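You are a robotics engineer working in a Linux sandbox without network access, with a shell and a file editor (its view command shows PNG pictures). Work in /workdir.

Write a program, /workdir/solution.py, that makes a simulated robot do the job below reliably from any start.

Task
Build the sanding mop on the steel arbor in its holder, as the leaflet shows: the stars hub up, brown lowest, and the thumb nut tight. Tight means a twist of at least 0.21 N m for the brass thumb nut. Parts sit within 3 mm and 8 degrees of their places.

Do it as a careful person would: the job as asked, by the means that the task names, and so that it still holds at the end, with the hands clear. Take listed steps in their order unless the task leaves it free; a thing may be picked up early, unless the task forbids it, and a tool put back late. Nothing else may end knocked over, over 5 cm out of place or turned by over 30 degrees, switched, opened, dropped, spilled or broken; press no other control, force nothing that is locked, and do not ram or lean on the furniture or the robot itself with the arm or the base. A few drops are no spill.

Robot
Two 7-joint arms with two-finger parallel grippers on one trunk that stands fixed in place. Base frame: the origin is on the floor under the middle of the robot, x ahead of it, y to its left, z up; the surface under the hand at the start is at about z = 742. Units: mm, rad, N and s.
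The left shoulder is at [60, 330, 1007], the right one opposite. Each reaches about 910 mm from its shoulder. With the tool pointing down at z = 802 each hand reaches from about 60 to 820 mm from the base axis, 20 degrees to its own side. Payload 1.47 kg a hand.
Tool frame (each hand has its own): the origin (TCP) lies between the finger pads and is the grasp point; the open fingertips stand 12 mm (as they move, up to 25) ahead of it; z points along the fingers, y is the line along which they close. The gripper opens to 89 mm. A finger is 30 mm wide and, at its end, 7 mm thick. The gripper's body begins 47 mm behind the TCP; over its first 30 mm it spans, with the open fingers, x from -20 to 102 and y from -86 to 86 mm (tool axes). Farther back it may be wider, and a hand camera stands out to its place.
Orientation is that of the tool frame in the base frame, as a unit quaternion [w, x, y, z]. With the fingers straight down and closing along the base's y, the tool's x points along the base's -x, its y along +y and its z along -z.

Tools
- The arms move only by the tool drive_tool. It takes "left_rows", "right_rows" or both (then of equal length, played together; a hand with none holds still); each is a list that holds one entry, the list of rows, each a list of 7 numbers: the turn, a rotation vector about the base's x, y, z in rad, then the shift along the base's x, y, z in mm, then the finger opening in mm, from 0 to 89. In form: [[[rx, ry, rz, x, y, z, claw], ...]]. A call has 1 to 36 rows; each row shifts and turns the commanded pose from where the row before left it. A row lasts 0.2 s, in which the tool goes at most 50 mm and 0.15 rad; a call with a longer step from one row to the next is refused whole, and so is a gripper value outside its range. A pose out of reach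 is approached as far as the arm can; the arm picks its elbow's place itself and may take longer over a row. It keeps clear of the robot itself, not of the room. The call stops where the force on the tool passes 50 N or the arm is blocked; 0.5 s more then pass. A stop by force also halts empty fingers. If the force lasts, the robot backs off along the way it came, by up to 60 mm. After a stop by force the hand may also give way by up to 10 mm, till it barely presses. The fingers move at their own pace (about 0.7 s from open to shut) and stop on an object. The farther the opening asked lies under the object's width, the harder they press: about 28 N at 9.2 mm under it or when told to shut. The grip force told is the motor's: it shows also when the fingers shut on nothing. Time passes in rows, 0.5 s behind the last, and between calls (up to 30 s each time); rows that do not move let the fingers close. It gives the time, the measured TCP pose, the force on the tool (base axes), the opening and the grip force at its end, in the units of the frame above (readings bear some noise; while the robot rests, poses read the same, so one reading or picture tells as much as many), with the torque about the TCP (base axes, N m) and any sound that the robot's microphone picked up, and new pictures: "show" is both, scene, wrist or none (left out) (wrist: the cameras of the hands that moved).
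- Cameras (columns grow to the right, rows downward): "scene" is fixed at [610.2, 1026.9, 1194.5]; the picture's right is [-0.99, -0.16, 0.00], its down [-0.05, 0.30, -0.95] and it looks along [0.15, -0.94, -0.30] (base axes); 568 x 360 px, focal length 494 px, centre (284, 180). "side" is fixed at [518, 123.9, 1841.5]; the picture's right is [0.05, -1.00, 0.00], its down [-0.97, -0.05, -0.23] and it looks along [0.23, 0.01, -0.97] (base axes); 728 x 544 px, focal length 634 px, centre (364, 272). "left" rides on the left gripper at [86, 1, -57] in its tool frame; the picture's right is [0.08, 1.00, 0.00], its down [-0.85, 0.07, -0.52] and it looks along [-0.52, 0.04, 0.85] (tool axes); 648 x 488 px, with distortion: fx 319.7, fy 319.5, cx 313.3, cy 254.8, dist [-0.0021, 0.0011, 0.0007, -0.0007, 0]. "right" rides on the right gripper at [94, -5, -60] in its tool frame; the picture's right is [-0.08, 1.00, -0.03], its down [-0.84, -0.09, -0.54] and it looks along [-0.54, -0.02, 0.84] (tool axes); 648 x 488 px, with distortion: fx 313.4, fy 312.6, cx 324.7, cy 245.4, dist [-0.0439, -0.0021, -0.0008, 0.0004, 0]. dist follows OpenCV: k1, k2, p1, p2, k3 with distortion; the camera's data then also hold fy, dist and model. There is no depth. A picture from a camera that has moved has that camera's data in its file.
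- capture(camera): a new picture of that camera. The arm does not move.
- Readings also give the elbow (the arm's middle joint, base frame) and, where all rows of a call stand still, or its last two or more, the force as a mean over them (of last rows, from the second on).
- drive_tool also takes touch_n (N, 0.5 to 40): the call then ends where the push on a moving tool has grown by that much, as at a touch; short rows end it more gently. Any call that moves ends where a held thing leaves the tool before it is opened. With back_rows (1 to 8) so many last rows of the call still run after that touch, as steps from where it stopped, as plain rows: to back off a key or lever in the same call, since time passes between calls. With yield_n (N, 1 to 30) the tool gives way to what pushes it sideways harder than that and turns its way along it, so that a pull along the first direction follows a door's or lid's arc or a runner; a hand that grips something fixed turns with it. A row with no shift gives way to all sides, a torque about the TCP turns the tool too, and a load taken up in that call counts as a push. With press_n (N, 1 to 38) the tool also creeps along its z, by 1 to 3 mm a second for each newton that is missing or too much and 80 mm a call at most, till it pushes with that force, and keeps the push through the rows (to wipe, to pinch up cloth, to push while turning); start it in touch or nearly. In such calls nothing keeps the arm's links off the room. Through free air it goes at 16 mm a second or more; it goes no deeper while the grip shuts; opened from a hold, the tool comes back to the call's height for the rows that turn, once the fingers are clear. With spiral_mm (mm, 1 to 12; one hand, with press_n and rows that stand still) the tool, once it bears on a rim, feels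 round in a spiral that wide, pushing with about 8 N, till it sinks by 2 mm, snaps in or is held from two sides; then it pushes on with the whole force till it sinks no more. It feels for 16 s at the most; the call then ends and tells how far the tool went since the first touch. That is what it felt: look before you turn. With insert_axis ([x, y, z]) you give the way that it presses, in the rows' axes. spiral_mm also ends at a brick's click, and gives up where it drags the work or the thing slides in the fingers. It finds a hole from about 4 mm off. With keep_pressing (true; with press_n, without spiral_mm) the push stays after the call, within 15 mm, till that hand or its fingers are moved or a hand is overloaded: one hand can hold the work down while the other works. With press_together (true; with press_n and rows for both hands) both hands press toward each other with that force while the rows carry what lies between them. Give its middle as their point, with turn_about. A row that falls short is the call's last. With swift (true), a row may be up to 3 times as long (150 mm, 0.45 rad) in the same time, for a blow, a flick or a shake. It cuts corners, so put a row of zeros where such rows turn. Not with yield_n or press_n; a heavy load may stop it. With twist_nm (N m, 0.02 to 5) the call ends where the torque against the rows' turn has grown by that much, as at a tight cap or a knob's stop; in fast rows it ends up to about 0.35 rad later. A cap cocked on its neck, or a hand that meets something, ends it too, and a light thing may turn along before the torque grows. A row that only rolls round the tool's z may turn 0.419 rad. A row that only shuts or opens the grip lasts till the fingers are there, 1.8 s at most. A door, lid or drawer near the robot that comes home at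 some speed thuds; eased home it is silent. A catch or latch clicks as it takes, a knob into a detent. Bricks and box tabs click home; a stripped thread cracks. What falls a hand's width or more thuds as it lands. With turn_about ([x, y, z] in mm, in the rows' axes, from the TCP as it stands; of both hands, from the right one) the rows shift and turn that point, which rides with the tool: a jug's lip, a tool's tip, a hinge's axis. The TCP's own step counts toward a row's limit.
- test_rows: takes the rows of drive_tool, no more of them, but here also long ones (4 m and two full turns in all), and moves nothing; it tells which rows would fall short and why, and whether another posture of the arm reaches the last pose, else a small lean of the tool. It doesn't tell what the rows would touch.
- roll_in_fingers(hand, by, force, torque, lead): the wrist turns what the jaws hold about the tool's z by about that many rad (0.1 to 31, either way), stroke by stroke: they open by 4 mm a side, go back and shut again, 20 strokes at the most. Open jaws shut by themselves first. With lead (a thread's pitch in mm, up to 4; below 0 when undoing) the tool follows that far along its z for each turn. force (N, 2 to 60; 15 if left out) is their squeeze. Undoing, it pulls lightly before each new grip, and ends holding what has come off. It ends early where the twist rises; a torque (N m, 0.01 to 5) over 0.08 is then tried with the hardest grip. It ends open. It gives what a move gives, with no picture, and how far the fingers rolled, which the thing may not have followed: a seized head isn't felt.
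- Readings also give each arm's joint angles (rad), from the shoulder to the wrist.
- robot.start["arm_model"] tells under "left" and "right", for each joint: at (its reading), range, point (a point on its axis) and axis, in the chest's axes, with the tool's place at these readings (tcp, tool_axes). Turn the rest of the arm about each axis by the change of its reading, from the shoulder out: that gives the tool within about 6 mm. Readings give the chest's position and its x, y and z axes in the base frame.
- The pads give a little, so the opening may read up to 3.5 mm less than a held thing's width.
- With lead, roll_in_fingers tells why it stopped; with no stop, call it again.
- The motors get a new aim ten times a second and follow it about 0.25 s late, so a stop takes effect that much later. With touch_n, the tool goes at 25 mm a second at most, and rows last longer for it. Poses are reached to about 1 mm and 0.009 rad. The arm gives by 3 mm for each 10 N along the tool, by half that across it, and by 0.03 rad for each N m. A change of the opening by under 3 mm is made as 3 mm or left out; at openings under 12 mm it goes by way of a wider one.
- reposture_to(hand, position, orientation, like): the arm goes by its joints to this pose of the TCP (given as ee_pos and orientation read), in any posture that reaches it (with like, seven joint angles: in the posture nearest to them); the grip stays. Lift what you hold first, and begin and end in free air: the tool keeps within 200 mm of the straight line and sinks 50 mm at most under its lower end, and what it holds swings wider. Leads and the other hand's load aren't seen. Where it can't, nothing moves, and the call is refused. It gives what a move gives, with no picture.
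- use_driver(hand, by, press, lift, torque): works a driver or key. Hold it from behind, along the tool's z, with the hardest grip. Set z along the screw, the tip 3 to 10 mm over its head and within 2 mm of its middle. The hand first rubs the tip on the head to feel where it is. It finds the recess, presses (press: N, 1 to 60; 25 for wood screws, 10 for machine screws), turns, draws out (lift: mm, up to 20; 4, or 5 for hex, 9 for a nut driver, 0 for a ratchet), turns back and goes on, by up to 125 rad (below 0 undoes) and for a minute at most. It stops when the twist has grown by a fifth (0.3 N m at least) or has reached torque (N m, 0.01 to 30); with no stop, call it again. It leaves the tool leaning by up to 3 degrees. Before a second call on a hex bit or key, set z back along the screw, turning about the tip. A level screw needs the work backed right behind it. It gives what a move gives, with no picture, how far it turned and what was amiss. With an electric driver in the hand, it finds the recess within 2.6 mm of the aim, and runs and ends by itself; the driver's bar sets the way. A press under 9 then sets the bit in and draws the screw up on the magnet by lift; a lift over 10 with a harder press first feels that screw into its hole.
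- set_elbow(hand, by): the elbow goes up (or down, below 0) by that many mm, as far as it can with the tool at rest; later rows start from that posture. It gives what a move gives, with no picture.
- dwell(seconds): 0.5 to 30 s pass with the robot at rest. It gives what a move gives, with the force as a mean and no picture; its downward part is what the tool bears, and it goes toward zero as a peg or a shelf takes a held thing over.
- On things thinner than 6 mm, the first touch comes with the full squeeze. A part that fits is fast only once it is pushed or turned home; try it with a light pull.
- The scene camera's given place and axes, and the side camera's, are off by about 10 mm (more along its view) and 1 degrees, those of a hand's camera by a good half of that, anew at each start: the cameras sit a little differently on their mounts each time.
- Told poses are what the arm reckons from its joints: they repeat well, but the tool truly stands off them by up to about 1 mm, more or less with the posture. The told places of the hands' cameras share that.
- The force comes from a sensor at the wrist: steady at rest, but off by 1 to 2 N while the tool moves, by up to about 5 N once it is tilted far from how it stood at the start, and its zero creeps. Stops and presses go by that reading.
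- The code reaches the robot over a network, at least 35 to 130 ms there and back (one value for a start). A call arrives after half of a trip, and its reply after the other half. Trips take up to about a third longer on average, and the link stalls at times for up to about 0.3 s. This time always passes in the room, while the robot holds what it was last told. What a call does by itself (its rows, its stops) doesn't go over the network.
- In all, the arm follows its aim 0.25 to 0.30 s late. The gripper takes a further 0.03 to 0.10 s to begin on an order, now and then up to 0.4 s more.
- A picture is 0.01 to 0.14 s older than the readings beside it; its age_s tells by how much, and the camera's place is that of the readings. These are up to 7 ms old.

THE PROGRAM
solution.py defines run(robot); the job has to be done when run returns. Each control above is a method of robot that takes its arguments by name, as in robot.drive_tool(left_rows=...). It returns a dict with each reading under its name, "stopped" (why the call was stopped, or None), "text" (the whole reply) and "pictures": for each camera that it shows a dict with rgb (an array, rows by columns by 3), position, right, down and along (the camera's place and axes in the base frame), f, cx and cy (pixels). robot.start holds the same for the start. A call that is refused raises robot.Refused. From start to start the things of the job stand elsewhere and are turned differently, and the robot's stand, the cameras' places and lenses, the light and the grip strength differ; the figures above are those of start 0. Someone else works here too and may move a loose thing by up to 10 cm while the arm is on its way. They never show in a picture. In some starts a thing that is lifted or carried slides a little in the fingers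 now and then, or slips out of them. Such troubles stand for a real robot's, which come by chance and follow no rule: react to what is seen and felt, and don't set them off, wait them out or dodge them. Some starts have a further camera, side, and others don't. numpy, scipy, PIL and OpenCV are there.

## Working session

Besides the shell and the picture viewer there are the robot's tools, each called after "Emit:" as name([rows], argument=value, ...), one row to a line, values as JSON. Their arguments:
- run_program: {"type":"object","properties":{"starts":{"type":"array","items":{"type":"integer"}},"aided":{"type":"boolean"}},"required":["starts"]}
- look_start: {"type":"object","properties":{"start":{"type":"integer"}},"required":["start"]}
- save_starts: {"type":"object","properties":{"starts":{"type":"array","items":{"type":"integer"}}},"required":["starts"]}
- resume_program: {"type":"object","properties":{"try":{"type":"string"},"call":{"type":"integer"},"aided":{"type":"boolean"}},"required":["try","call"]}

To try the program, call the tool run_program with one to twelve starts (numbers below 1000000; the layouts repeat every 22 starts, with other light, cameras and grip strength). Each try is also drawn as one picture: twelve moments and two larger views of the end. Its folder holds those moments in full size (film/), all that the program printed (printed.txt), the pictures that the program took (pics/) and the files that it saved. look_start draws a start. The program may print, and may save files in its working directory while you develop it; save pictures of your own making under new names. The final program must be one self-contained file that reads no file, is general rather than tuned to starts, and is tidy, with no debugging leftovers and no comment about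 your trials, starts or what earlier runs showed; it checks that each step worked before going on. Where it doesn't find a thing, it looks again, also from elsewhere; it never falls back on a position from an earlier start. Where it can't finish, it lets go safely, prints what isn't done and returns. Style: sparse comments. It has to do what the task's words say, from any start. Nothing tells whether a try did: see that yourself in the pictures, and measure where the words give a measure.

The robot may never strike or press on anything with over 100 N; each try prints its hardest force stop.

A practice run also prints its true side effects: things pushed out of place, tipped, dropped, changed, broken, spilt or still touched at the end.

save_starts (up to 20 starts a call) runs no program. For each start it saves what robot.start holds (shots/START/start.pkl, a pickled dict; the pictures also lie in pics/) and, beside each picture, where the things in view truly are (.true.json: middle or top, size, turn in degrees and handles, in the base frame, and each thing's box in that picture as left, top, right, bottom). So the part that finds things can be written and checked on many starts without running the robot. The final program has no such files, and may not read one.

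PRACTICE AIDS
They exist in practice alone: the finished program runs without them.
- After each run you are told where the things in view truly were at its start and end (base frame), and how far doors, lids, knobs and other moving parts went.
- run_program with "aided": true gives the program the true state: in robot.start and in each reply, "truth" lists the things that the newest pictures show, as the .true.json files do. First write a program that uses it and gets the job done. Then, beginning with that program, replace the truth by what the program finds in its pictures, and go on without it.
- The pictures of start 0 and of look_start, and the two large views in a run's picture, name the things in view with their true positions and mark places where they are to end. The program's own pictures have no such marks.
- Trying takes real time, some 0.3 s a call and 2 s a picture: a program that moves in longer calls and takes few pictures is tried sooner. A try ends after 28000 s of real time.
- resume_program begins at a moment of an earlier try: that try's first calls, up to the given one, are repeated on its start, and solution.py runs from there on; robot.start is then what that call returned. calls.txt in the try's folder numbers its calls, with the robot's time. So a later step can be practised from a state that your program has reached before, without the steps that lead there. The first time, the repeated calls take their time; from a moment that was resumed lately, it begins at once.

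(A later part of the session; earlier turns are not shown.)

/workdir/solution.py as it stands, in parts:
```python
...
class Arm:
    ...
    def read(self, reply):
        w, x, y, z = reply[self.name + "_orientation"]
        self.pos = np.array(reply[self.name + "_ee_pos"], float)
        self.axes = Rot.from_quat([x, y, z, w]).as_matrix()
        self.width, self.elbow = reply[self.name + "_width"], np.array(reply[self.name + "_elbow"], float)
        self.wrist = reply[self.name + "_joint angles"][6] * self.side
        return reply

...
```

View /tmp/m.png

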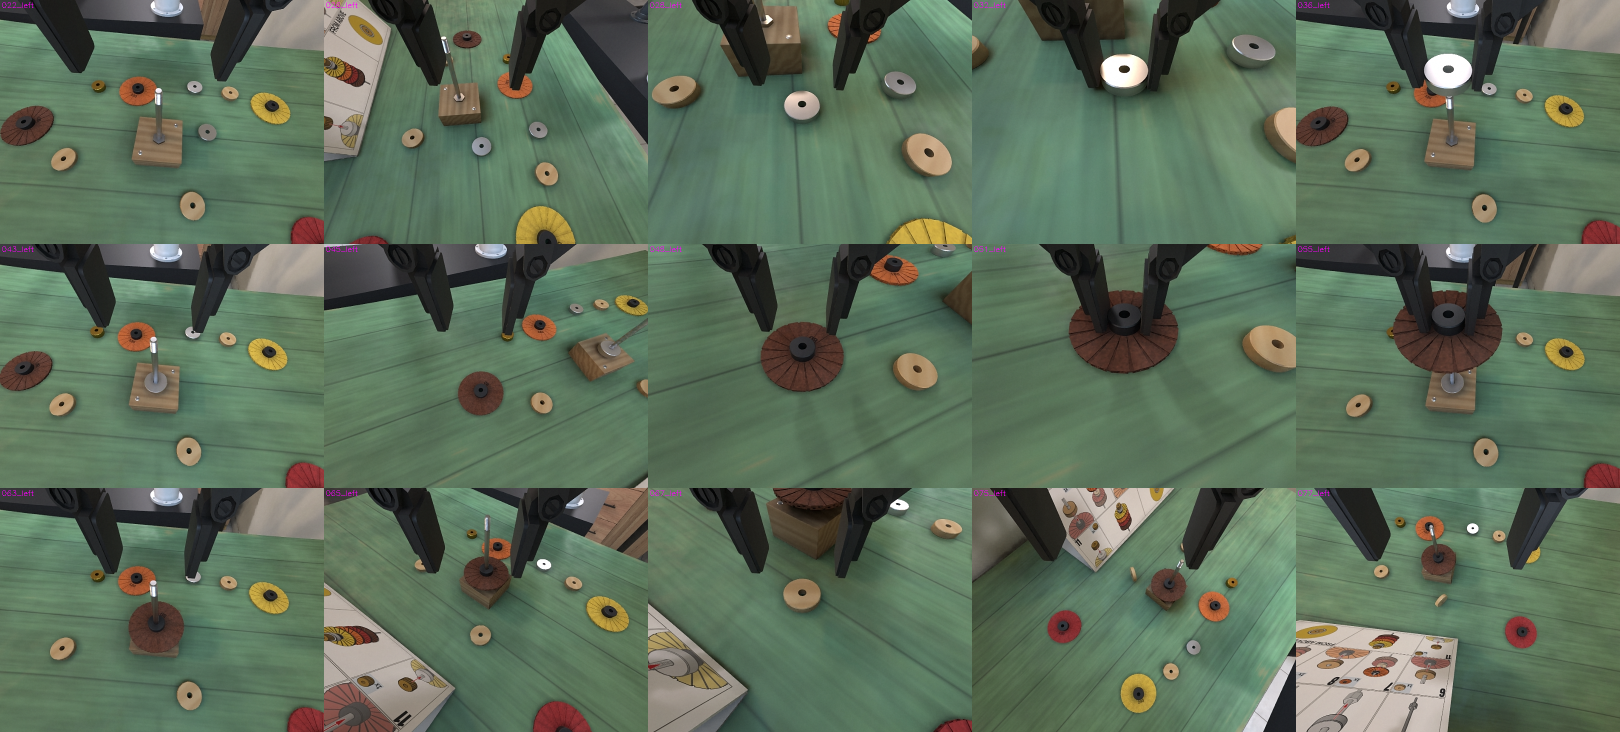

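```bash
cd /workdir && md5sum solution.py && wc -l solution.py && python -c "import ast;ast.parse(open('solution.py').read());print('parses')" && grep -n -i -E "truth|open\(|\.true|pickle|imwrite|start [0-9]" solution.py; ls; ls runs 2>/dev/null | tail -30
```

```text
a93e7b46c6161cb75f5b4e5012221576  solution.py
1237 solution.py
parses
397:        self.trued = set()
420:        trued, shown = view.hand in self.trued, {}
507:        self.true_cameras()
508:        self.trued.add(views[0].hand)
515:        self.true_cameras()
789:        if arm.name not in self.bench.trued:
837:        self.bench.true_cameras()
857:        if arm.name not in bench.trued:
941:        if arm.name not in bench.trued:
959:        bench.true_cameras()
1060:        bench.true_cameras()
build.sh
dev
pics
runs
shots
solution.py
src
start0
031_start12
031_start13
031_start3
031_start8
032_start10
032_start12
032_start16
032_start3
033_start4022
033_start4023
033_start4024
033_start4025
033_start4026
033_start4027
033_start4028
033_start4029
033_start4030
033_start4031
033_start4032
033_start4033
034_start4034
034_start4035
034_start4036
034_start4037
034_start4038
034_start4039
034_start4040
034_start4041
034_start4042
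034_start4043
```

```bash
cd /workdir && sed -n 1,420p solution.py
```

```text
"""Builds the sanding mop on its arbor and tightens the thumb nut. Units: mm, rad, N, N m."""
import functools
import itertools
import math
from collections import namedtuple

import cv2
import numpy as np
from scipy.optimize import least_squares
from scipy.spatial.transform import Rotation as Rot

# width: across the wall that the jaws take; foot: where that wall begins above the part's underside.
Shape = namedtuple("Shape", "radius height width foot")
STARS = ("brown star", "red star", "orange star", "yellow star")
UPTURNED = {"upturned " + star: star for star in STARS}
SHAPES = {"flange": Shape(19, 10, 38, 0), "spacer": Shape(20, 9, 40, 0), "nut": Shape(15, 12, 30, 1),
          **{star: Shape(45, 13, 27, 3.5) for star in STARS}, **{star: Shape(45, 13, 87, 9) for star in UPTURNED}}
ORDER = ("flange", "brown star", "spacer", "red star", "spacer", "orange star", "spacer", "yellow star",
         "flange", "nut")
HOLDER_HALF, ARBOR_RADIUS = 40, 4
# Heights above the bench.
HOLDER_TOP, COLLAR_TOP, NUT_START, ARBOR_TOP = 40, 43, 149, 157
TRAVEL, HOVER, SKIM = 203, 70, 28
SEATS = COLLAR_TOP + np.cumsum([0] + [SHAPES[kind].height for kind in ORDER])
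BENCH_ABOUT = 742
PITCH, TWIST, PROOF_TWIST = 1.25, 0.3, 0.25
JAW_ROOM = 14
SHOULDERS = {"left": np.array([60.0, 330.0, 1007.0]), "right": np.array([60.0, -330.0, 1007.0])}


    """A step went wrong but may be begun anew."""


class Stuck(Exception):
    """The job can't be finished."""


def ring(count):
    angles = np.arange(count) * 2 * math.pi / count
    return np.stack([np.cos(angles), np.sin(angles)], 1)


def at_height(xy, z):
    xy = np.asarray(xy, float)
    return np.concatenate([xy, np.broadcast_to(z, xy.shape[:-1])[..., None]], -1)


def grid(middle, half, step):
    ticks = np.arange(-half, half + step / 2, step)
    return np.stack(np.meshgrid(ticks, ticks, indexing="ij"), -1) + middle


def turned(angle):
    return np.array([[math.cos(angle), -math.sin(angle)], [math.sin(angle), math.cos(angle)]])


def apart(a, b):
    return math.hypot(a[0] - b[0], a[1] - b[1])


class View:
    """A hand camera's picture. mounts holds each camera's shift and turn from where it is told to be."""

    def __init__(self, picture, hand, mounts):
        self.hand, self.mounts = hand, mounts
        self.image = np.asarray(picture["rgb"], np.float32) + 6
        self.bench = bench_tones(self.image)
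        self.told_place = np.array(picture["position"], float)
        self.told_axes = np.stack([picture["right"], picture["down"], picture["along"]], 1).astype(float)
        self.lens = np.array([[picture["f"], 0, picture["cx"]],
                              [0, picture.get("fy", picture["f"]), picture["cy"]], [0, 0, 1]])
        self.dist = np.array(picture.get("dist", np.zeros(5)), float)

    def pose(self):
        mount = self.mounts[self.hand]
        return self.told_place + self.told_axes @ mount[:3], self.told_axes @ cv2.Rodrigues(mount[3:])[0]

    def project(self, points):
        place, axes = self.pose()
        x, y, z = np.moveaxis((points - place) @ axes, -1, 0)
        x, y = x / np.maximum(z, 1), y / np.maximum(z, 1)
        k1, k2, p1, p2, k3 = self.dist
        r = x * x + y * y
        gain = 1 + r * (k1 + r * (k2 + r * k3))
        bent = np.stack([x * gain + 2 * p1 * x * y + p2 * (r + 2 * x * x),
                         y * gain + p1 * (r + 2 * y * y) + 2 * p2 * x * y], -1)
        pixels = bent * self.lens.diagonal()[:2] + self.lens[:2, 2]
        return np.where(((z > 1) & (r < 3))[..., None], pixels, -9.0)

    def sample(self, points):
        pixels = self.project(points).astype(np.float32)
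        return cv2.remap(self.image, pixels, None, cv2.INTER_LINEAR, borderValue=(math.nan,) * 3)

    def plan(self, centre, z, half, step):
        """The level plane at z as seen from above, and the place of each of its pixels."""
        places = grid(centre, half, step)
        return self.sample(at_height(places, z)), places

    def ray(self, point):
        place, axes = self.pose()
        return (point - place) @ axes

    def meet(self, ray, z):
        place, axes = self.pose()
        way = axes @ ray
        return (place + way * (z - place[2]) / way[2])[:2]

    def slant(self, xy, z):
        """How far a point seems to shift on a level plane for each mm that it stands above it."""
        place = self.pose()[0]
        return (xy - place[:2]) / (place[2] - z)

    def warmer(self, step):
        return step[..., 0] - math.exp(self.bench[0]) * step[..., 1]

    def shows_bench(self, points):
        warm, blue, light = np.moveaxis(tones(self.sample(points)) - self.bench, -1, 0)
        return (np.abs(warm) < 0.1) & (np.abs(blue) < 0.13) & (light > -0.7) & (light < 0.3)

    def grain(self, xy, z):
        return np.linalg.norm(at_height(xy, z) - self.pose()[0]) / self.lens[0, 0]


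Circle = namedtuple("Circle", "xy radius cover inside outside")
SPOKES = ring(48)


def tones(rgb):
    """Log colours: warm (red over green), blue (blue over green) and light."""
    return np.log(rgb) @ np.float32([[1, 0, 0.5], [-1, -1, 0.5], [0, 1, 0]])


def darker(step):
    return -step[..., :2].mean(-1)


def different(step):
    return np.linalg.norm(step - 0.6 * step.mean(-1, keepdims=True), axis=-1)


def blacker(step):
    return 0.7 * step[..., 2] - step[..., 0]


def fit_circle(view, xy, z, radius, slack, contrast, wall=0.0):
    """Fits the outline of a level disc, or of a cylinder of height wall whose middle is at z."""
    blur = max(0.6 * view.grain(xy, z), 0.35)
    gap = max(2, round(blur / 0.25))
    bulge = np.abs(SPOKES @ view.slant(xy, z)) * wall / 2
    offsets = np.arange(-round(4 * slack) - gap, round(4 * slack) + gap + 1) * 0.25
    design = np.c_[SPOKES, np.ones(len(SPOKES))]
    for _ in range(3):
        reach = (radius + bulge)[:, None] + offsets
        strip = view.sample(at_height(xy + SPOKES[:, None] * reach[..., None], z))
        if np.isnan(strip).mean() > 0.6:
            return None
        step = np.nan_to_num(strip[:, :-2 * gap] - strip[:, 2 * gap:]) / np.nanmean(strip)
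        edge = cv2.GaussianBlur(contrast(step), (0, 0), gap / 2, sigmaY=0.6)
        best = edge.argmax(1)
        found, strength = offsets[gap:-gap][best], edge.max(1)
        trust = (best > 0) & (best < edge.shape[1] - 1) & (strength > max(0.03, 0.3 * np.median(strength)))
        if trust.sum() < 12:
            return None
        fit = np.array([0, 0, np.median(found[trust])])
        for scale in (6, 3, 2, 1, 1):
            weight = trust / (1 + ((found - design @ fit) / (scale * blur)) ** 2)
            fit = np.linalg.lstsq(design * weight[:, None], found * weight, rcond=None)[0]
        if np.linalg.norm(fit[:2]) > 2 * slack:
            return None
        xy = xy + fit[:2]
    good = trust & (np.abs(found - design @ fit) < 0.4 + blur)
    if good.sum() < 12:
        return None
    reach = np.stack([np.full_like(bulge, 0.62 * radius), radius + bulge + 8], 1)[good]
    colours = view.sample(at_height(xy + SPOKES[good, None] * reach[..., None], z))
    inside, outside = np.ma.median(np.ma.masked_invalid(tones(colours)), 0).filled(math.nan)
    return Circle(xy, radius + fit[2], good.mean(), inside, outside)


def bench_tones(image):
    pixels = tones(cv2.blur(image, (5, 5))[::4, ::4].reshape(-1, 3))
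    pixels = pixels[pixels[:, 2] > math.log(40)]
    return np.median(pixels[pixels[:, 0] <= np.percentile(pixels[:, 0], 45)], 0)


def annulus(inner, outer, step):
    ticks = np.arange(-math.ceil(outer / step), math.ceil(outer / step) + 1) * step
    r = np.hypot(*np.meshgrid(ticks, ticks))
    mask = ((r >= inner) & (r <= outer)).astype(np.float32)
    return mask / mask.sum()


def peaks(score, least, window, most):
    top = cv2.dilate(score, np.ones((window, window), np.uint8))
    found = np.argwhere((score == top) & (score > least))
    return sorted(map(tuple, found), key=lambda cell: -score[cell])[:most]


# ray aims at the point of the part's axis that lies mark above its underside.
Sighting = namedtuple("Sighting", "kind xy mark ray view rim")
Block = namedtuple("Block", "xy yaw contrast")
# The middle of a part's underside, and the way its axis points.
Lie = namedtuple("Lie", "base up")
# A star's tones less those of the bench round it.
STAR_TONES = dict(zip(STARS, [(0.6, -0.13, -0.3), (1.22, 0.0, -0.15), (0.8, -0.75, 0.35), (0.33, -0.95, 0.6)]))


def fit_middle(view, kind, xy, base, slack=2.4):
    """Fits a star's hub or another part's bore; also gives the circle's height above the part's underside."""
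    shape = SHAPES[kind]
    if kind in STARS:
        return fit_circle(view, xy, base + 9, 13.3, slack + 1.5, blacker, 8), 9
    return fit_circle(view, xy, base + shape.height, 4.2, slack, darker), shape.height


def on_bench(view, rim, z):
    warm, blue, light = rim.outside - view.bench
    return (abs(warm) < 0.13 and abs(blue) < 0.16 and -0.9 < light < 0.4
            or view.shows_bench(at_height(rim.xy + (rim.radius + 12) * SPOKES[None], z)).mean() > 0.45)


def woodiness(rim):
    """Spacers are a little wider and yellower than flanges."""
    return rim.radius - 19.35 + 2 * (rim.inside[0] - rim.inside[1] - 0.13)


def sight_star(view, xy, base):
    rim = fit_circle(view, xy, base + 3, 45, 10, view.warmer)
    if rim is None or not 41 < rim.radius < 50.5 or rim.cover < 0.45:
        return None
    hub, mark = fit_middle(view, STARS[0], rim.xy, base)
    if hub is None or hub.cover < 0.5 or apart(hub.xy, rim.xy) > 4 or hub.inside[2] > rim.inside[2]:
        return None
    miss = {kind: np.linalg.norm((rim.inside - rim.outside - STAR_TONES[kind]) * [1, 0.4, 0.8]) for kind in STARS}
    kind = min(miss, key=miss.get)
    if not miss[kind] < 0.45:
        return None
    xy, mark = (rim.xy, 3) if rim.cover > 0.85 else (hub.xy, mark)
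    return Sighting(kind, xy, mark, view.ray(at_height(xy, base + mark)), view, rim)


def sight_small(view, xy, base):
    bore, mark = fit_middle(view, "flange", xy, base)
    if bore is None or bore.cover < 0.5 or not 2.8 < bore.radius < 5.8:
        return None
    rim = fit_circle(view, bore.xy, base + mark, 17.5, 5, different)
    if rim is None or rim.cover < max(0.45, 1.35 - bore.cover):
        return None
    if apart(rim.xy, bore.xy) > 3 or bore.inside[2] > rim.inside[2] - 0.12:
        return None
    warm, _, light = rim.inside - rim.outside
    if rim.radius < 17.1:
        kind = "nut" if warm > 0.1 else None
    else:
        kind = None if light < 0.1 else "spacer" if woodiness(rim) > 0 else "flange"
    if kind is None or abs(rim.radius / SHAPES[kind].radius - 1) > 0.13:
        return None
    ray, mark = view.ray(at_height(bore.xy, base + mark)), SHAPES[kind].height
    return Sighting(kind, view.meet(ray, base + mark), mark, ray, view, rim)


def fit_holder(view, xy, base):
    """Fits the outline of the square block; contrast is that of its weakest side."""
    shifts, along = np.arange(-21, 21.1, 0.5), np.linspace(-32, 32, 13)
    to_camera, best = view.pose()[0][:2] - xy, (0, xy, 0, 0)
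    for yaw in np.radians(np.arange(0, 90, 2)):
        normals = ring(4) @ turned(yaw).T
        sides = []
        for normal, tangent in zip(normals, np.roll(normals, 1, 0)):
            z = base if normal @ to_camera > HOLDER_HALF else base + HOLDER_TOP
            points = xy + along[:, None, None] * tangent + (HOLDER_HALF + shifts)[:, None] * normal
            warm = np.clip(tones(view.sample(at_height(points, z)))[..., 0] - view.bench[0], 0, 0.4)
            sides.append(np.maximum(np.nan_to_num(warm[:, :-8] - warm[:, 8:]).mean(0), 0))
        pairs = [np.stack([sides[i], sides[i + 2][::-1]]) for i in (0, 1)]
        picks = [pair.prod(0).argmax() for pair in pairs]
        edges = np.concatenate([pair[:, pick] for pair, pick in zip(pairs, picks)])
        if edges.prod() > best[0]:
            best = edges.prod(), xy + shifts[4:-4][picks] @ normals[:2], yaw, edges.min()
    return Block(*best[1:])


def fit_shaft(view, xy, low, high):
    """The level direction across the line of sight, and how far along it the shaft stands from xy."""
    sight = xy - view.pose()[0][:2]
    across = np.array([-sight[1], sight[0]]) / np.linalg.norm(sight)
    offsets, heights = np.arange(-80, 81) * 0.1, np.arange(low, high, 0.5)
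    strip = view.sample(at_height(np.tile(xy + offsets[:, None] * across, (len(heights), 1, 1)), heights[:, None]))
    strip = cv2.GaussianBlur(np.nan_to_num(np.log(strip)), (0, 0), 1.5, sigmaY=3)
    edge = np.sqrt(np.linalg.norm(np.gradient(strip, axis=1), axis=-1)).mean(0)
    span = round(20 * ARBOR_RADIUS)
    return across, offsets[(edge[:-span] * edge[span:]).argmax() + span // 2]


def find_parts(view, base, expected):
    """The parts that lie flat on the bench, whose top is at base. At expected places, any surround will do."""
    step, middle = 1.5, view.meet(np.array([0, 0, 1.0]), base)
    image, places = view.plan(middle, base + 10, min(1.3 * (view.pose()[0][2] - base), 520), step)
    warm, blue, light = cv2.split(np.nan_to_num(tones(image) - view.bench))

    def mean(channel, inner, outer):
        return cv2.filter2D(channel, -1, annulus(inner, outer, step))

    tint = warm + 0.5 * np.abs(blue) + 0.2 * light
    discs = mean(warm, 19, 40) - 0.4 * mean(warm, 0, 11) - 0.6 * mean(warm, 51, 60)
    bores = (mean(light, 7, 13) - mean(light, 0, 3.3)) * (mean(tint, 7, 13) - mean(tint, 25, 31) > 0.05)
    found = []
    for sight, cells in ((sight_star, peaks(discs, 0.08, 41, 10)), (sight_small, peaks(bores, 0.1, 15, 40))):
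        for cell in cells:
            new = sight(view, places[cell], base)
            if new is None or any(apart(new.xy, old.xy) < 15 for old in found):
                continue
            if any(apart(new.xy, xy) < 5 for xy in expected) or on_bench(view, new.rim, base + new.mark):
                found.append(new)
    return found


def is_wooden(view, block, base):
    """Tells the holder from a star by its even, pale top."""
    top = tones(view.sample(at_height(block.xy + grid(0, 32, 4) @ turned(block.yaw).T, base + HOLDER_TOP)))
    warm, blue, light = np.median(np.nan_to_num(top - view.bench), (0, 1))
    return 0.15 < warm < 0.6 and blue > -0.5 and light > -0.15


def find_holder(view, base):
    step, middle = 3.0, view.meet(np.array([0, 0, 1.0]), base)
    image, places = view.plan(middle, base + HOLDER_TOP / 2, 520, step)
    warm = np.clip(np.nan_to_num(tones(image)[..., 0] - view.bench[0]), 0, 0.35)
    score = cv2.filter2D(warm, -1, annulus(0, 38, step)) - cv2.filter2D(warm, -1, annulus(60, 75, step))
    fits = [fit_holder(view, places[cell], base) for cell in peaks(score, 0.1, 21, 8)]
    return [fit for fit in fits if fit.contrast > 0.05 and is_wooden(view, fit, base)]


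def find_fallen(views, kind, colour, low, high, allowed):
    """How a part lies, at any height or tilt between two corners, by sampling ever closer round the best poses."""
    shape, random = SHAPES[kind], np.random.default_rng(0)

    def frames(poses):
        return Rot.from_rotvec(at_height(poses[:, 3:], 0)).as_matrix().transpose(0, 2, 1)

    def shades(view, poses, axes, radius, up=0):
        points = poses[:, None, :3] + at_height(radius * SPOKES[::2], up) @ axes
        return np.nan_to_num(tones(view.sample(points)) - view.bench)

    def like(shade):
        return 1 / (1 + (((shade - colour) / [0.25, 0.35, 1.2]) ** 2).sum(-1) ** 2)

    def edge(one, other):
        return np.tanh(4 * np.linalg.norm((one - other) * [1, 0.7, 0.5], axis=-1))

    def score(view, poses, axes, blur):
        radii = 2, 0.55 * shape.radius, shape.radius - blur, shape.radius + blur
        core, face, rim, outside = (shades(view, poses, axes, radius) for radius in radii)
        return (like(face) * (0.2 + edge(face, core))).mean(1) * (like(rim) * (0.1 + edge(rim, outside))).mean(1)

    poses = random.uniform([*low, -0.4, -0.4], [*high, 0.4, 0.4], (20000, 5))
    for spread in np.geomspace(7, 0.3, 14):
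        poses = poses[allowed(poses[:, :2]) & (poses[:, 2] > low[2] - 4) & (np.hypot(*poses[:, 3:].T) < 0.95)]
        axes = frames(poses)
        scores = np.mean([score(view, poses, axes, 1 + 0.4 * spread) for view in views], 0)
        best = poses[np.argsort(-scores)[:round(40 + 25 * spread ** 2)]]
        scatter = spread * np.array([1, 1, 2, 0.05, 0.05])
        poses = np.concatenate([best, *random.normal(best, scatter, (12, *best.shape))])
    if scores.max() < 0.3:
        return None
    best = best[:1]
    up = frames(best)[0, 2]
    if kind in STARS and max(like(shades(view, best, frames(best), 11, 11)).mean() for view in views) > 0.35:
        up = -up
    return Lie(best[0, :3] - up * ((shape.foot if kind in STARS else shape.height) - 1.8), up)


class Part:
    """A part as long as it lies in one place."""

    def __init__(self, sighting):
        self.sightings, self.kind, self.xy, self.there = [], sighting.kind, sighting.xy, True

    def like(self, kind):
        return abs(SHAPES[kind].radius - SHAPES[self.kind].radius) < 2

    def woodiness(self):
        hand = self.sightings[0].view.hand
        return np.median([woodiness(seen.rim) for seen in self.sightings if seen.view.hand == hand])


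def doubt(sighting):
    return math.hypot(0.4, 0.0014 * np.linalg.norm(sighting.ray))


class Bench:
    """What the hand cameras have shown of the bench so far."""
    MAP_MIDDLE, MAP_HALF, MAP_STEP = np.array([600.0, 0.0]), 1000, 4

    def __init__(self):
        self.mounts = {hand: np.zeros(6) for hand in SHOULDERS}
        self.trued = set()
        self.top = BENCH_ABOUT
        self.tracks = []
        self.wood_limit = 0.0
        self.arbor = self.holder = self.outside = None
        self.clear = np.zeros((2 * self.MAP_HALF // self.MAP_STEP + 1,) * 2, bool)
        self.built = 0

    def parts(self, kind=None):
        return [part for part in self.tracks if part.there and kind in (None, part.kind)]

    def lacks(self, kind, parts=None):
        return len(self.parts(kind) if parts is None else parts) < ORDER[self.built:].count(kind)

    def lies_free(self, part):
        return all(apart(part.xy, other.xy) > SHAPES[part.kind].radius + SHAPES[other.kind].radius - 3
                   for other in self.parts() if other is not part)

    def flat_at(self, xy):
        return Lie(at_height(xy, self.top), np.array([0, 0, 1.0]))

    def note(self, view):
        """Takes in a picture; gives the parts that it shows, each with its sighting."""
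        trued, shown = view.hand in self.trued, {}
```

```bash
cd /workdir && sed -n 420,830p solution.py
```

```text
        trued, shown = view.hand in self.trued, {}
        for seen in find_parts(view, self.top, [part.xy for part in self.parts() if len(part.sightings) > 1]):
            if self.behind_stack(seen):
                continue
            near = [part for part in self.parts() if part.like(seen.kind) and apart(part.xy, seen.xy) < 30]
            part = min(near, key=lambda part: apart(part.xy, seen.xy), default=None)
            if part and trued and apart(part.xy, seen.xy) > 4 * (doubt(seen) + min(map(doubt, part.sightings))):
                part.there, part = False, None
            if part is None:
                part = Part(seen)
                self.tracks.append(part)
            part.sightings.append(seen)
            shown[part] = seen
        if trued:
            for part in self.parts():
                if part not in shown and view.shows_bench(at_height(part.xy + 11 * SPOKES[None], self.top + 9)).all():
                    part.there = False
        self.sum_up()
        if trued:
            self.chart(view)
        return shown

    def fallen(self, views, kind, near, others):
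        """How a part lies that is neither on the arbor nor one of the others, or None."""
        colours = [seen.rim.inside - seen.view.bench for part in self.tracks if part.kind == kind
                   for seen in part.sightings]
        taken = np.array([self.arbor] + [part.xy for part in others])

        def allowed(xy):
            return (np.linalg.norm(xy[:, None] - taken, axis=-1).min(1) > 14) & (self.beyond(xy) < 10)

        corners = at_height(near - 220, self.top), at_height(near + 220, self.top + SEATS[self.built] + 20)
        return find_fallen(views, kind, np.median(colours, 0), *corners, allowed)

    def behind_stack(self, seen):
        if self.arbor is None:
            return False
        heights = np.arange(seen.mark, SEATS[self.built] + 1, 4)
        return any(apart(seen.view.meet(seen.ray, self.top + up), self.arbor) < HOLDER_HALF for up in heights)

    def beside_holder(self, xy):
        return np.abs((xy - self.holder.xy) @ turned(self.holder.yaw)).max(-1) - HOLDER_HALF

    def sum_up(self):
        for part in self.parts():
            places = [seen.view.meet(seen.ray, self.top + seen.mark) for seen in part.sightings]
            part.xy = np.average(places, 0, [doubt(seen) ** -4 for seen in part.sightings])
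            kinds = [seen.kind for seen in reversed(part.sightings)]
            part.kind = max(kinds, key=kinds.count)
            part.there = self.holder is None or self.beside_holder(part.xy) > 7
        washers = [part for part in self.parts() if part.like("flange")]
        scores = sorted(part.woodiness() for part in washers if len(part.sightings) > 2)
        flanges, spacers = (ORDER[self.built:].count(kind) for kind in ("flange", "spacer"))
        if flanges and spacers and len(scores) == flanges + spacers and scores[flanges] > scores[flanges - 1] + 0.6:
            self.wood_limit = (scores[flanges] + scores[flanges - 1]) / 2
        for part in washers:
            part.kind = "spacer" if part.woodiness() > self.wood_limit else "flange"

    def true_cameras(self):
        """Finds the cameras' mounts and the bench's height that make all sightings of each part agree."""
        pairs = [(index, seen) for index, part in enumerate(self.tracks) if len(part.sightings) > 1
                 for seen in part.sightings]
        if len(pairs) < 6:
            return
        track, hand, place, axes, ray, mark, sigma = map(np.array, zip(*(
            (index, list(SHOULDERS).index(seen.view.hand), seen.view.told_place, seen.view.told_axes,
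             seen.ray / np.linalg.norm(seen.ray), seen.mark, doubt(seen)) for index, seen in pairs)))
        share = (track[:, None] == track) * (np.einsum("nj,nj->n", axes[:, 2], ray) / sigma) ** 2
        share /= share.sum(1, keepdims=True)

        def misfit(guess):
            mount = guess[:12].reshape(2, 6)[hand]
            eye = place + np.einsum("nij,nj->ni", axes, mount[:, :3])
            way = np.einsum("nij,nj->ni", axes, Rot.from_rotvec(mount[:, 3:]).apply(ray))
            hits = eye + way * ((guess[12] + mark - eye[:, 2]) / way[:, 2])[:, None]
            miss = np.cross(share @ hits - eye, way) / sigma[:, None]
            miss /= (1 + (miss ** 2).sum(1, keepdims=True) / 4) ** 0.35
            return np.r_[miss.ravel(), (guess - expected) / spread]

        expected, spread = np.r_[np.zeros(12), BENCH_ABOUT], np.array([6, 6, 10, 0.012, 0.012, 0.012] * 2 + [8])
        best = least_squares(misfit, np.r_[(*self.mounts.values(), self.top)], x_scale=spread).x
        self.mounts.update(zip(SHOULDERS, best[:12].reshape(2, 6)))
        self.top = best[12]
        self.sum_up()

    def review(self, views):
        """Trues a camera by its first pictures, then takes them in anew."""
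        self.true_cameras()
        self.trued.add(views[0].hand)
        for part in self.tracks:
            part.sightings = [seen for seen in part.sightings if seen.view not in views]
        self.tracks = [part for part in self.tracks if part.sightings]
        self.sum_up()
        for view in views:
            self.note(view)
        self.true_cameras()

    def chart(self, view):
        """Keeps, for each place, how far it lies outside what was seen as bench; below 0 inside."""
        places = grid(self.MAP_MIDDLE, self.MAP_HALF, self.MAP_STEP)
        steep = np.linalg.norm(view.slant(places, self.top), axis=-1) < 1.5
        bare = steep & view.shows_bench(at_height(places, self.top))
        self.clear |= cv2.morphologyEx(np.uint8(bare), cv2.MORPH_OPEN, np.ones((3, 3))) > 0
        for xy, radius in [(self.arbor, 75)] + [(part.xy, SHAPES[part.kind].radius + 12) for part in self.parts()]:
            self.clear |= np.linalg.norm(places - xy, axis=-1) < radius
        clear = cv2.morphologyEx(np.uint8(self.clear), cv2.MORPH_CLOSE, np.ones((7, 7)))
        self.outside = self.MAP_STEP * (cv2.distanceTransform(1 - clear, cv2.DIST_L2, 5)
                                        - cv2.distanceTransform(clear, cv2.DIST_L2, 5))

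    def beyond(self, xy):
        cells = np.rint((xy - self.MAP_MIDDLE + self.MAP_HALF) / self.MAP_STEP).astype(int)
        return self.outside[tuple(np.clip(cells, 0, len(self.outside) - 1).T)]

    def clearance(self, points, built=None, skip=None):
        """The least room between the points and all but skip. Unknown ground counts as a steep bank."""
        xy, up, built = points[:, :2], points[:, 2] - self.top, self.built if built is None else built
        loose = [(part.xy, part.kind, 0) for part in self.parts() if part is not skip and apart(part.xy, xy[0]) < 220]
        posts = [(self.arbor, ARBOR_RADIUS + 4, ARBOR_TOP)]
        for at, kind, base in loose + [(self.arbor, *fitted) for fitted in zip(ORDER[:built], SEATS)][-2:]:
            shape = SHAPES[kind]
            posts += [(at, shape.radius, base + shape.foot), (at, shape.width / 2, base + shape.height)]
        gaps = [np.maximum(np.hypot(*(xy - middle).T) - radius, up - height) for middle, radius, height in posts]
        return np.min(gaps + [np.maximum(self.beside_holder(xy), up - HOLDER_TOP), 0.45 * up - self.beyond(xy)])

    def free_spots(self, radius):
        """Places for a part to be put down, the roomiest and nearest to the arbor first."""
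        spots = grid(self.arbor, 330, 15).reshape(-1, 2)
        room = self.room_at(spots) - radius
        cost = np.linalg.norm(spots - self.arbor, axis=1) - 6 * np.minimum(room, 40)
        return [spots[index] for index in np.argsort(cost) if room[index] > 12]

    def room_at(self, xy):
        discs = [(self.arbor, 95)] + [(part.xy, SHAPES[part.kind].radius) for part in self.parts()]
        return np.min([-self.beyond(xy) - 25] + [np.linalg.norm(xy - at, axis=-1) - radius for at, radius in discs], 0)


def fingertips(opening):
    """How far the fingertips stand ahead of the TCP."""
    return np.interp(opening, [0, 20, 30, 40, 50, 60, 89], [24.3, 25, 25, 24, 22.7, 21, 12.3])


@functools.lru_cache
def hand_points(width):
    """Points that fill the fingers, knuckles, body, camera and wrist, in the tool frame, ready for a part so wide."""
    half, tip = min(width + JAW_ROOM, 89) / 2, fingertips(width)
    boxes = [((-15, 15), (half, half + 7), (tip - 8, tip)), ((-15, 15), (half, half + 13), (tip - 40, tip - 8)),
             ((-20, 20), (half, half + 46), (tip - 95, tip - 40)), ((-37, 37), (0, 52), (-130, -47)),
             ((-54, -37), (0, 18), (-126, -87)), ((37, 112), (0, 22), (-125, -40)), ((-45, 45), (0, 45), (-280, -130))]
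    points = np.concatenate([
        np.stack(np.meshgrid(*(np.linspace(a, b, 2 + int((b - a) / step)) for (a, b), step in zip(box, (10, 10, 30)))),
                 -1).reshape(-1, 3) for box in boxes])
    return np.concatenate([points, points * [1, -1, 1]])


class Arm:
    """roll turns the camera's side of the hand away from straight outward; lean tips the fingers to that side."""
    UPPER_ARM, FOREARM, FOREARM_KINK, TO_WRIST, WRIST_ASIDE, REACH = 298, 351, 0.222, 247, 76, 632

    def __init__(self, robot, name):
        self.robot, self.name, self.shoulder, self.side = robot, name, SHOULDERS[name], np.sign(SHOULDERS[name][1])
        self.read(robot.start)
        self.take_pose()
        self.claw = self.width
        self.eye = (robot.start["pictures"][name]["position"] - self.pos) @ self.axes

    def read(self, reply):
        w, x, y, z = reply[self.name + "_orientation"]
        self.pos = np.array(reply[self.name + "_ee_pos"], float)
        self.axes = Rot.from_quat([x, y, z, w]).as_matrix()
        self.width, self.elbow = reply[self.name + "_width"], np.array(reply[self.name + "_elbow"], float)
        self.wrist = reply[self.name + "_joint angles"][6] * self.side
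        return reply

    def take_pose(self):
        roll = math.atan2(self.axes[0, 1], -self.axes[1, 1]) - self.heading(self.pos)
        self.roll = self.wrist + math.remainder(roll - self.wrist, 2 * math.pi)
        self.aim, self.lean = self.pos, math.atan2(self.axes[2, 0], -self.axes[2, 2])

    def heading(self, place):
        return math.atan2(place[1] - self.shoulder[1], place[0] - self.shoulder[0])

    def outward(self, place):
        return at_height(turned(self.heading(place))[:, 0], 0)

    def out(self, distance, heading, z):
        """A place at a distance from the shoulder; headings grow to the arm's own side."""
        return at_height(self.shoulder[:2] + turned(self.side * heading)[:, 0] * distance, z)

    def axes_at(self, place, roll, lean):
        return Rot.from_euler("ZY", [self.heading(place) + roll, -lean]).as_matrix() * [1, -1, -1]

    def wrist_at(self, place, roll, lean):
        along = self.axes_at(place, roll, lean)[:, 2]
        back = place - self.TO_WRIST * along
        aside = np.cross(along, np.cross(self.shoulder - back, along))
        return back + self.WRIST_ASIDE * aside / np.linalg.norm(aside)

    def overreach(self, place, roll=0.0, lean=0.0):
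        return np.linalg.norm(self.wrist_at(place, roll, lean) - self.shoulder) - self.REACH

    def wrist_angles(self, place, roll, lean):
        """How far the wrist is bent and twisted with the elbow up."""
        way = self.wrist_at(place, roll, lean) - self.shoulder
        span, flat = np.linalg.norm(way), np.linalg.norm(way[:2])
        at_wrist = math.acos(min(1, (self.FOREARM ** 2 + span ** 2 - self.UPPER_ARM ** 2) / (2 * self.FOREARM * span)))
        pitch = math.atan2(way[2], flat) - at_wrist - self.FOREARM_KINK
        x, y, z = at_height(way[:2] / flat * math.cos(pitch), math.sin(pitch)) @ self.axes_at(place, roll, lean)
        return math.acos(z), math.atan2(y, x)

    def handy(self, place, roll, lean):
        """The nearest place within reach where the upper arm doesn't lean back, toward things that aren't seen."""
        *flat, up = self.wrist_at(place, roll, lean) - self.shoulder
        nearest = math.sqrt(max(0, self.FOREARM ** 2 - (up - self.UPPER_ARM) ** 2)) - 40
        shift = max(0, nearest - math.hypot(*flat)) - 1.2 * max(0, self.overreach(place, roll, lean))
        return place + shift * self.outward(place)

    def hand_at(self, kind, place, roll, lean):
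        return place + hand_points(SHAPES[kind].width) @ self.axes_at(place, roll, lean).T

    def outline(self, kind, place, roll, lean):
        """Points on the hand and under the forearm."""
        line = np.linspace(self.wrist_at(place, roll, lean), self.shoulder, 40)[:16]
        aside = at_height(turned(self.heading(place))[:, 1], 0)
        forearm = [line + 50 * (x * aside + [0, 0, z]) for x, z in ring(24)[12:]]
        return np.concatenate([self.hand_at(kind, place, roll, lean), *forearm])

    def drive(self, rows, **options):
        rows = np.array(rows, float)
        rows[:, 6] = np.clip(rows[:, 6], 0, 89)
        reply = self.read(self.robot.drive_tool(**{self.name + "_rows": [rows.tolist()]}, **options))
        self.claw, self.aim = rows[-1, 6], self.aim + rows[:, 3:6].sum(0)
        if reply["stopped"] or "press_n" in options or np.linalg.norm(self.aim - self.pos) > 4:
            self.take_pose()
        # The commanded pose isn't told: it is reckoned from the rows and drawn toward the readings.
        self.aim = self.aim + 0.4 * (self.pos - self.aim)
        return not reply["stopped"]

    def path(self, begin, end, steps):
        """Poses (place, roll, lean) on an arc about the shoulder, drawn in where the arm would be stretched."""
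        ends = [(apart(place, self.shoulder), self.side * self.heading(place), place[2], *angles)
                for place, *angles in (begin, end)]
        arc = [(self.out(*pose[:3]), *pose[3:]) for pose in np.linspace(*ends, steps + 1)]
        stretch = max(0, self.overreach(*begin), self.overreach(*end))
        return [(place - 1.2 * max(0, self.overreach(place, *angles) - stretch) * self.outward(place), *angles)
                for place, *angles in arc]

    def go(self, place, roll=None, lean=None, claw=None, step=40.0, aloft=False, **options):
        """Moves to a pose; tells whether it went without a stop."""
        begin = self.aim, self.roll, self.lean
        end = place, self.roll if roll is None else roll, self.lean if lean is None else lean
        askew = Rot.from_matrix(self.axes @ self.axes_at(*begin).T).as_rotvec()
        for count in itertools.count(max(1, math.ceil(np.linalg.norm(place - self.aim) / step))):
            poses = self.path(begin, end, count)
            frames = (Rot.from_rotvec(np.linspace(askew, 0 * askew, count + 1))
                      * Rot.from_matrix(np.array([self.axes_at(*pose) for pose in poses])))
            turns, shifts = frames[1:] * frames[:-1].inv(), np.diff([pose[0] for pose in poses], axis=0)
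            if turns.magnitude().max() < 0.145 and np.linalg.norm(shifts, axis=1).max() < 1.1 * step:
                break
        rows = np.c_[turns.as_rotvec(), shifts, [self.claw if claw is None else claw] * count]
        self.roll, self.lean = end[1:]
        for leg in np.array_split(rows, math.ceil(count / (16 if aloft else 36))):
            if aloft:
                self.raise_elbow()
            if not self.drive(leg, **options):
                return False
        return True

    def raise_elbow(self):
        """Keeps the elbow over the line from shoulder to hand, away from the walls."""
        for _ in range(2):
            if abs((self.elbow - self.shoulder)[:2] @ turned(self.heading(self.pos))[:, 1]) > 65:
                self.read(self.robot.set_elbow(hand=self.name, by=250))

    def jaws(self, opening):
        self.drive([[0, 0, 0, 0, 0, 0, opening]])

    def press(self, force, **options):
        self.drive([[0, 0, 0, 0, 0, 0, self.claw]] * 3, press_n=force, **options)

    def holds(self, kind):
        return -3.5 < self.width - SHAPES[kind].width < 2

    def screw(self, twist):
        """Gives how far the fingers rolled and whether the twist was reached."""
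        reply = self.read(self.robot.roll_in_fingers(hand=self.name, by=31, lead=PITCH, torque=twist))
        self.take_pose()
        self.claw = self.width
        return reply["fingers rolled"], "rose to the torque" in reply["text"]


# shift: how far the fingers stand off the part's middle, to the camera's side.
Grasp = namedtuple("Grasp", "arm kind roll lean shift room")
# lean: the hand's lean when the part is level; rise: the TCP's height above the part's underside;
# offset: the part's axis in the tool's x and y.
Hold = namedtuple("Hold", "arm kind lean rise offset")
ROLLS = np.linspace(-2.88, 2.88, 25)
LEANS = (0.0, 0.15, 0.3, 0.42, 0.54, 0.66, 0.8, 0.95, -0.15, -0.3, -0.42)
SHIFTS = (0, 9)


class Job:
    def __init__(self, robot):
        self.robot, self.bench = robot, Bench()
        self.arm, self.helper = Arm(robot, "left"), Arm(robot, "right")
        self.busy = self.hold = self.astray = None
        self.first_views = {hand: [] for hand in SHOULDERS}
        self.hold_ups, self.snags = 0, []

    def build(self):
        self.persist(self.find_arbor)
        self.persist(self.make_room)
        for index in range(len(ORDER)):
            self.persist(self.fit, index)

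    @staticmethod
    def persist(step, *details):
        for tries_left in reversed(range(8)):
            try:
                return step(*details)
            except Again as why:
                if not tries_left:
                    raise Stuck(why) from why
                print(f"Trying again: {why}.")

    # Moving

    def move(self, arm, place, roll=None, lean=None, **options):
        came = arm.aim
        went = arm.go(place, roll, lean, **options)
        self.check_hold()
        if not went or np.linalg.norm(arm.pos - place) > 8:
            back = came - arm.pos
            arm.go(arm.pos + back * min(1, 40 / (np.linalg.norm(back) + 1)), step=10)
            self.hold_ups += "touch_n" not in options
            raise (Again if self.hold_ups < 3 else Stuck)(f"the {arm.name} arm was held up on its way")

    def check_hold(self):
        hold = self.hold
        if hold and not hold.arm.holds(hold.kind):
            self.hold, self.astray = None, (hold.kind, hold.arm.pos[:2])
            raise Again(f"the {hold.kind} slipped out of the fingers")

    def rise(self, arm):
        low, high = (at_height(arm.aim[:2], self.bench.top + height) for height in (HOVER, TRAVEL))
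        if arm.pos[2] < high[2] - 3:
            high = arm.handy(high, arm.roll, arm.lean)
            if arm.pos[2] < low[2] - 10 and apart(high, low) > 20:
                self.move(arm, arm.handy(low, arm.roll, arm.lean), step=15)
            self.move(arm, high, step=25)

    def park(self, arm):
        self.rise(arm)
        self.move(arm, arm.out(385, 0.25, 1100), lean=0, aloft=True)

    def travel(self, arm, place, roll=0.0, lean=0.0, claw=None):
        if self.busy is not arm:
            self.park(self.helper if arm is self.arm else self.arm)
            self.busy = arm
        self.rise(arm)
        place = arm.handy(at_height(place[:2], max([self.bench.top + TRAVEL, *place[2:]])), roll, lean)
        self.move(arm, place, roll, lean, claw=claw, aloft=not self.hold)

    # Looking

    def view(self, arm):
        return View(self.robot.capture(camera=arm.name)["pictures"][arm.name], arm.name, self.bench.mounts)

    def look(self, arm):
        view = self.view(arm)
        if arm.name not in self.bench.trued:
            self.first_views[arm.name].append(view)
        return view, self.bench.note(view)

    def look_down(self, arm, distance, heading):
        self.travel(arm, arm.out(distance, heading, 1130), 0, min(0.55, (distance - 370) / 270), claw=89)
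        return self.look(arm)[0]

    def look_round(self, arm, xy, rolls, height=TRAVEL, lean=0.0):
        """Views of a place from several sides."""
        views = []
        for roll in math.copysign(1, arm.roll) * np.array(rolls):
            aside = height * math.sin(lean) * turned(arm.heading(xy) + roll)[:, 0]
            self.travel(arm, at_height(xy + aside, self.bench.top + height), roll, lean, claw=89)
            views.append(self.look(arm)[0])
        return views

    def look_closely(self, xy):
        return self.look_round(self.arm, xy, (2, 0, -2), 300, 0.27)

    def search(self, *kinds):
        """Looks over the bench from one place after another, and last round the holder, until none is lacking."""
        def lacking():
            return any(map(self.bench.lacks, kinds))

        for distance, heading in ((490, -0.2), (490, 0.3), (490, -0.75), (430, -0.45), (430, 0.3), (600, 0.1),
                                  (600, -0.5), (450, -1.0)):
            if lacking():
                self.persist(self.look_down, self.arm, distance, heading)
        if lacking():
            self.persist(self.look_closely, self.bench.arbor)
        return not lacking()

    def survey(self):
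        """Finds the holder from above and makes sure of it from either side."""
        for arm, distance, heading in ((self.arm, 490, -0.2), (self.arm, 490, -0.7), (self.arm, 490, 0.25),
                                       (self.arm, 430, -0.3), (self.arm, 620, -0.3), (self.helper, 490, -0.2)):
            guess = max(self.look_for_holder(arm, distance, heading), key=lambda block: block.contrast, default=None)
            if guess:
                heading = np.clip(arm.side * arm.heading(guess.xy), -0.45, 0.1)
                blocks = [block for aside in (0.4, -0.4) for block in self.look_for_holder(arm, 490, heading + aside)
                          if apart(block.xy, guess.xy) < 30]
```

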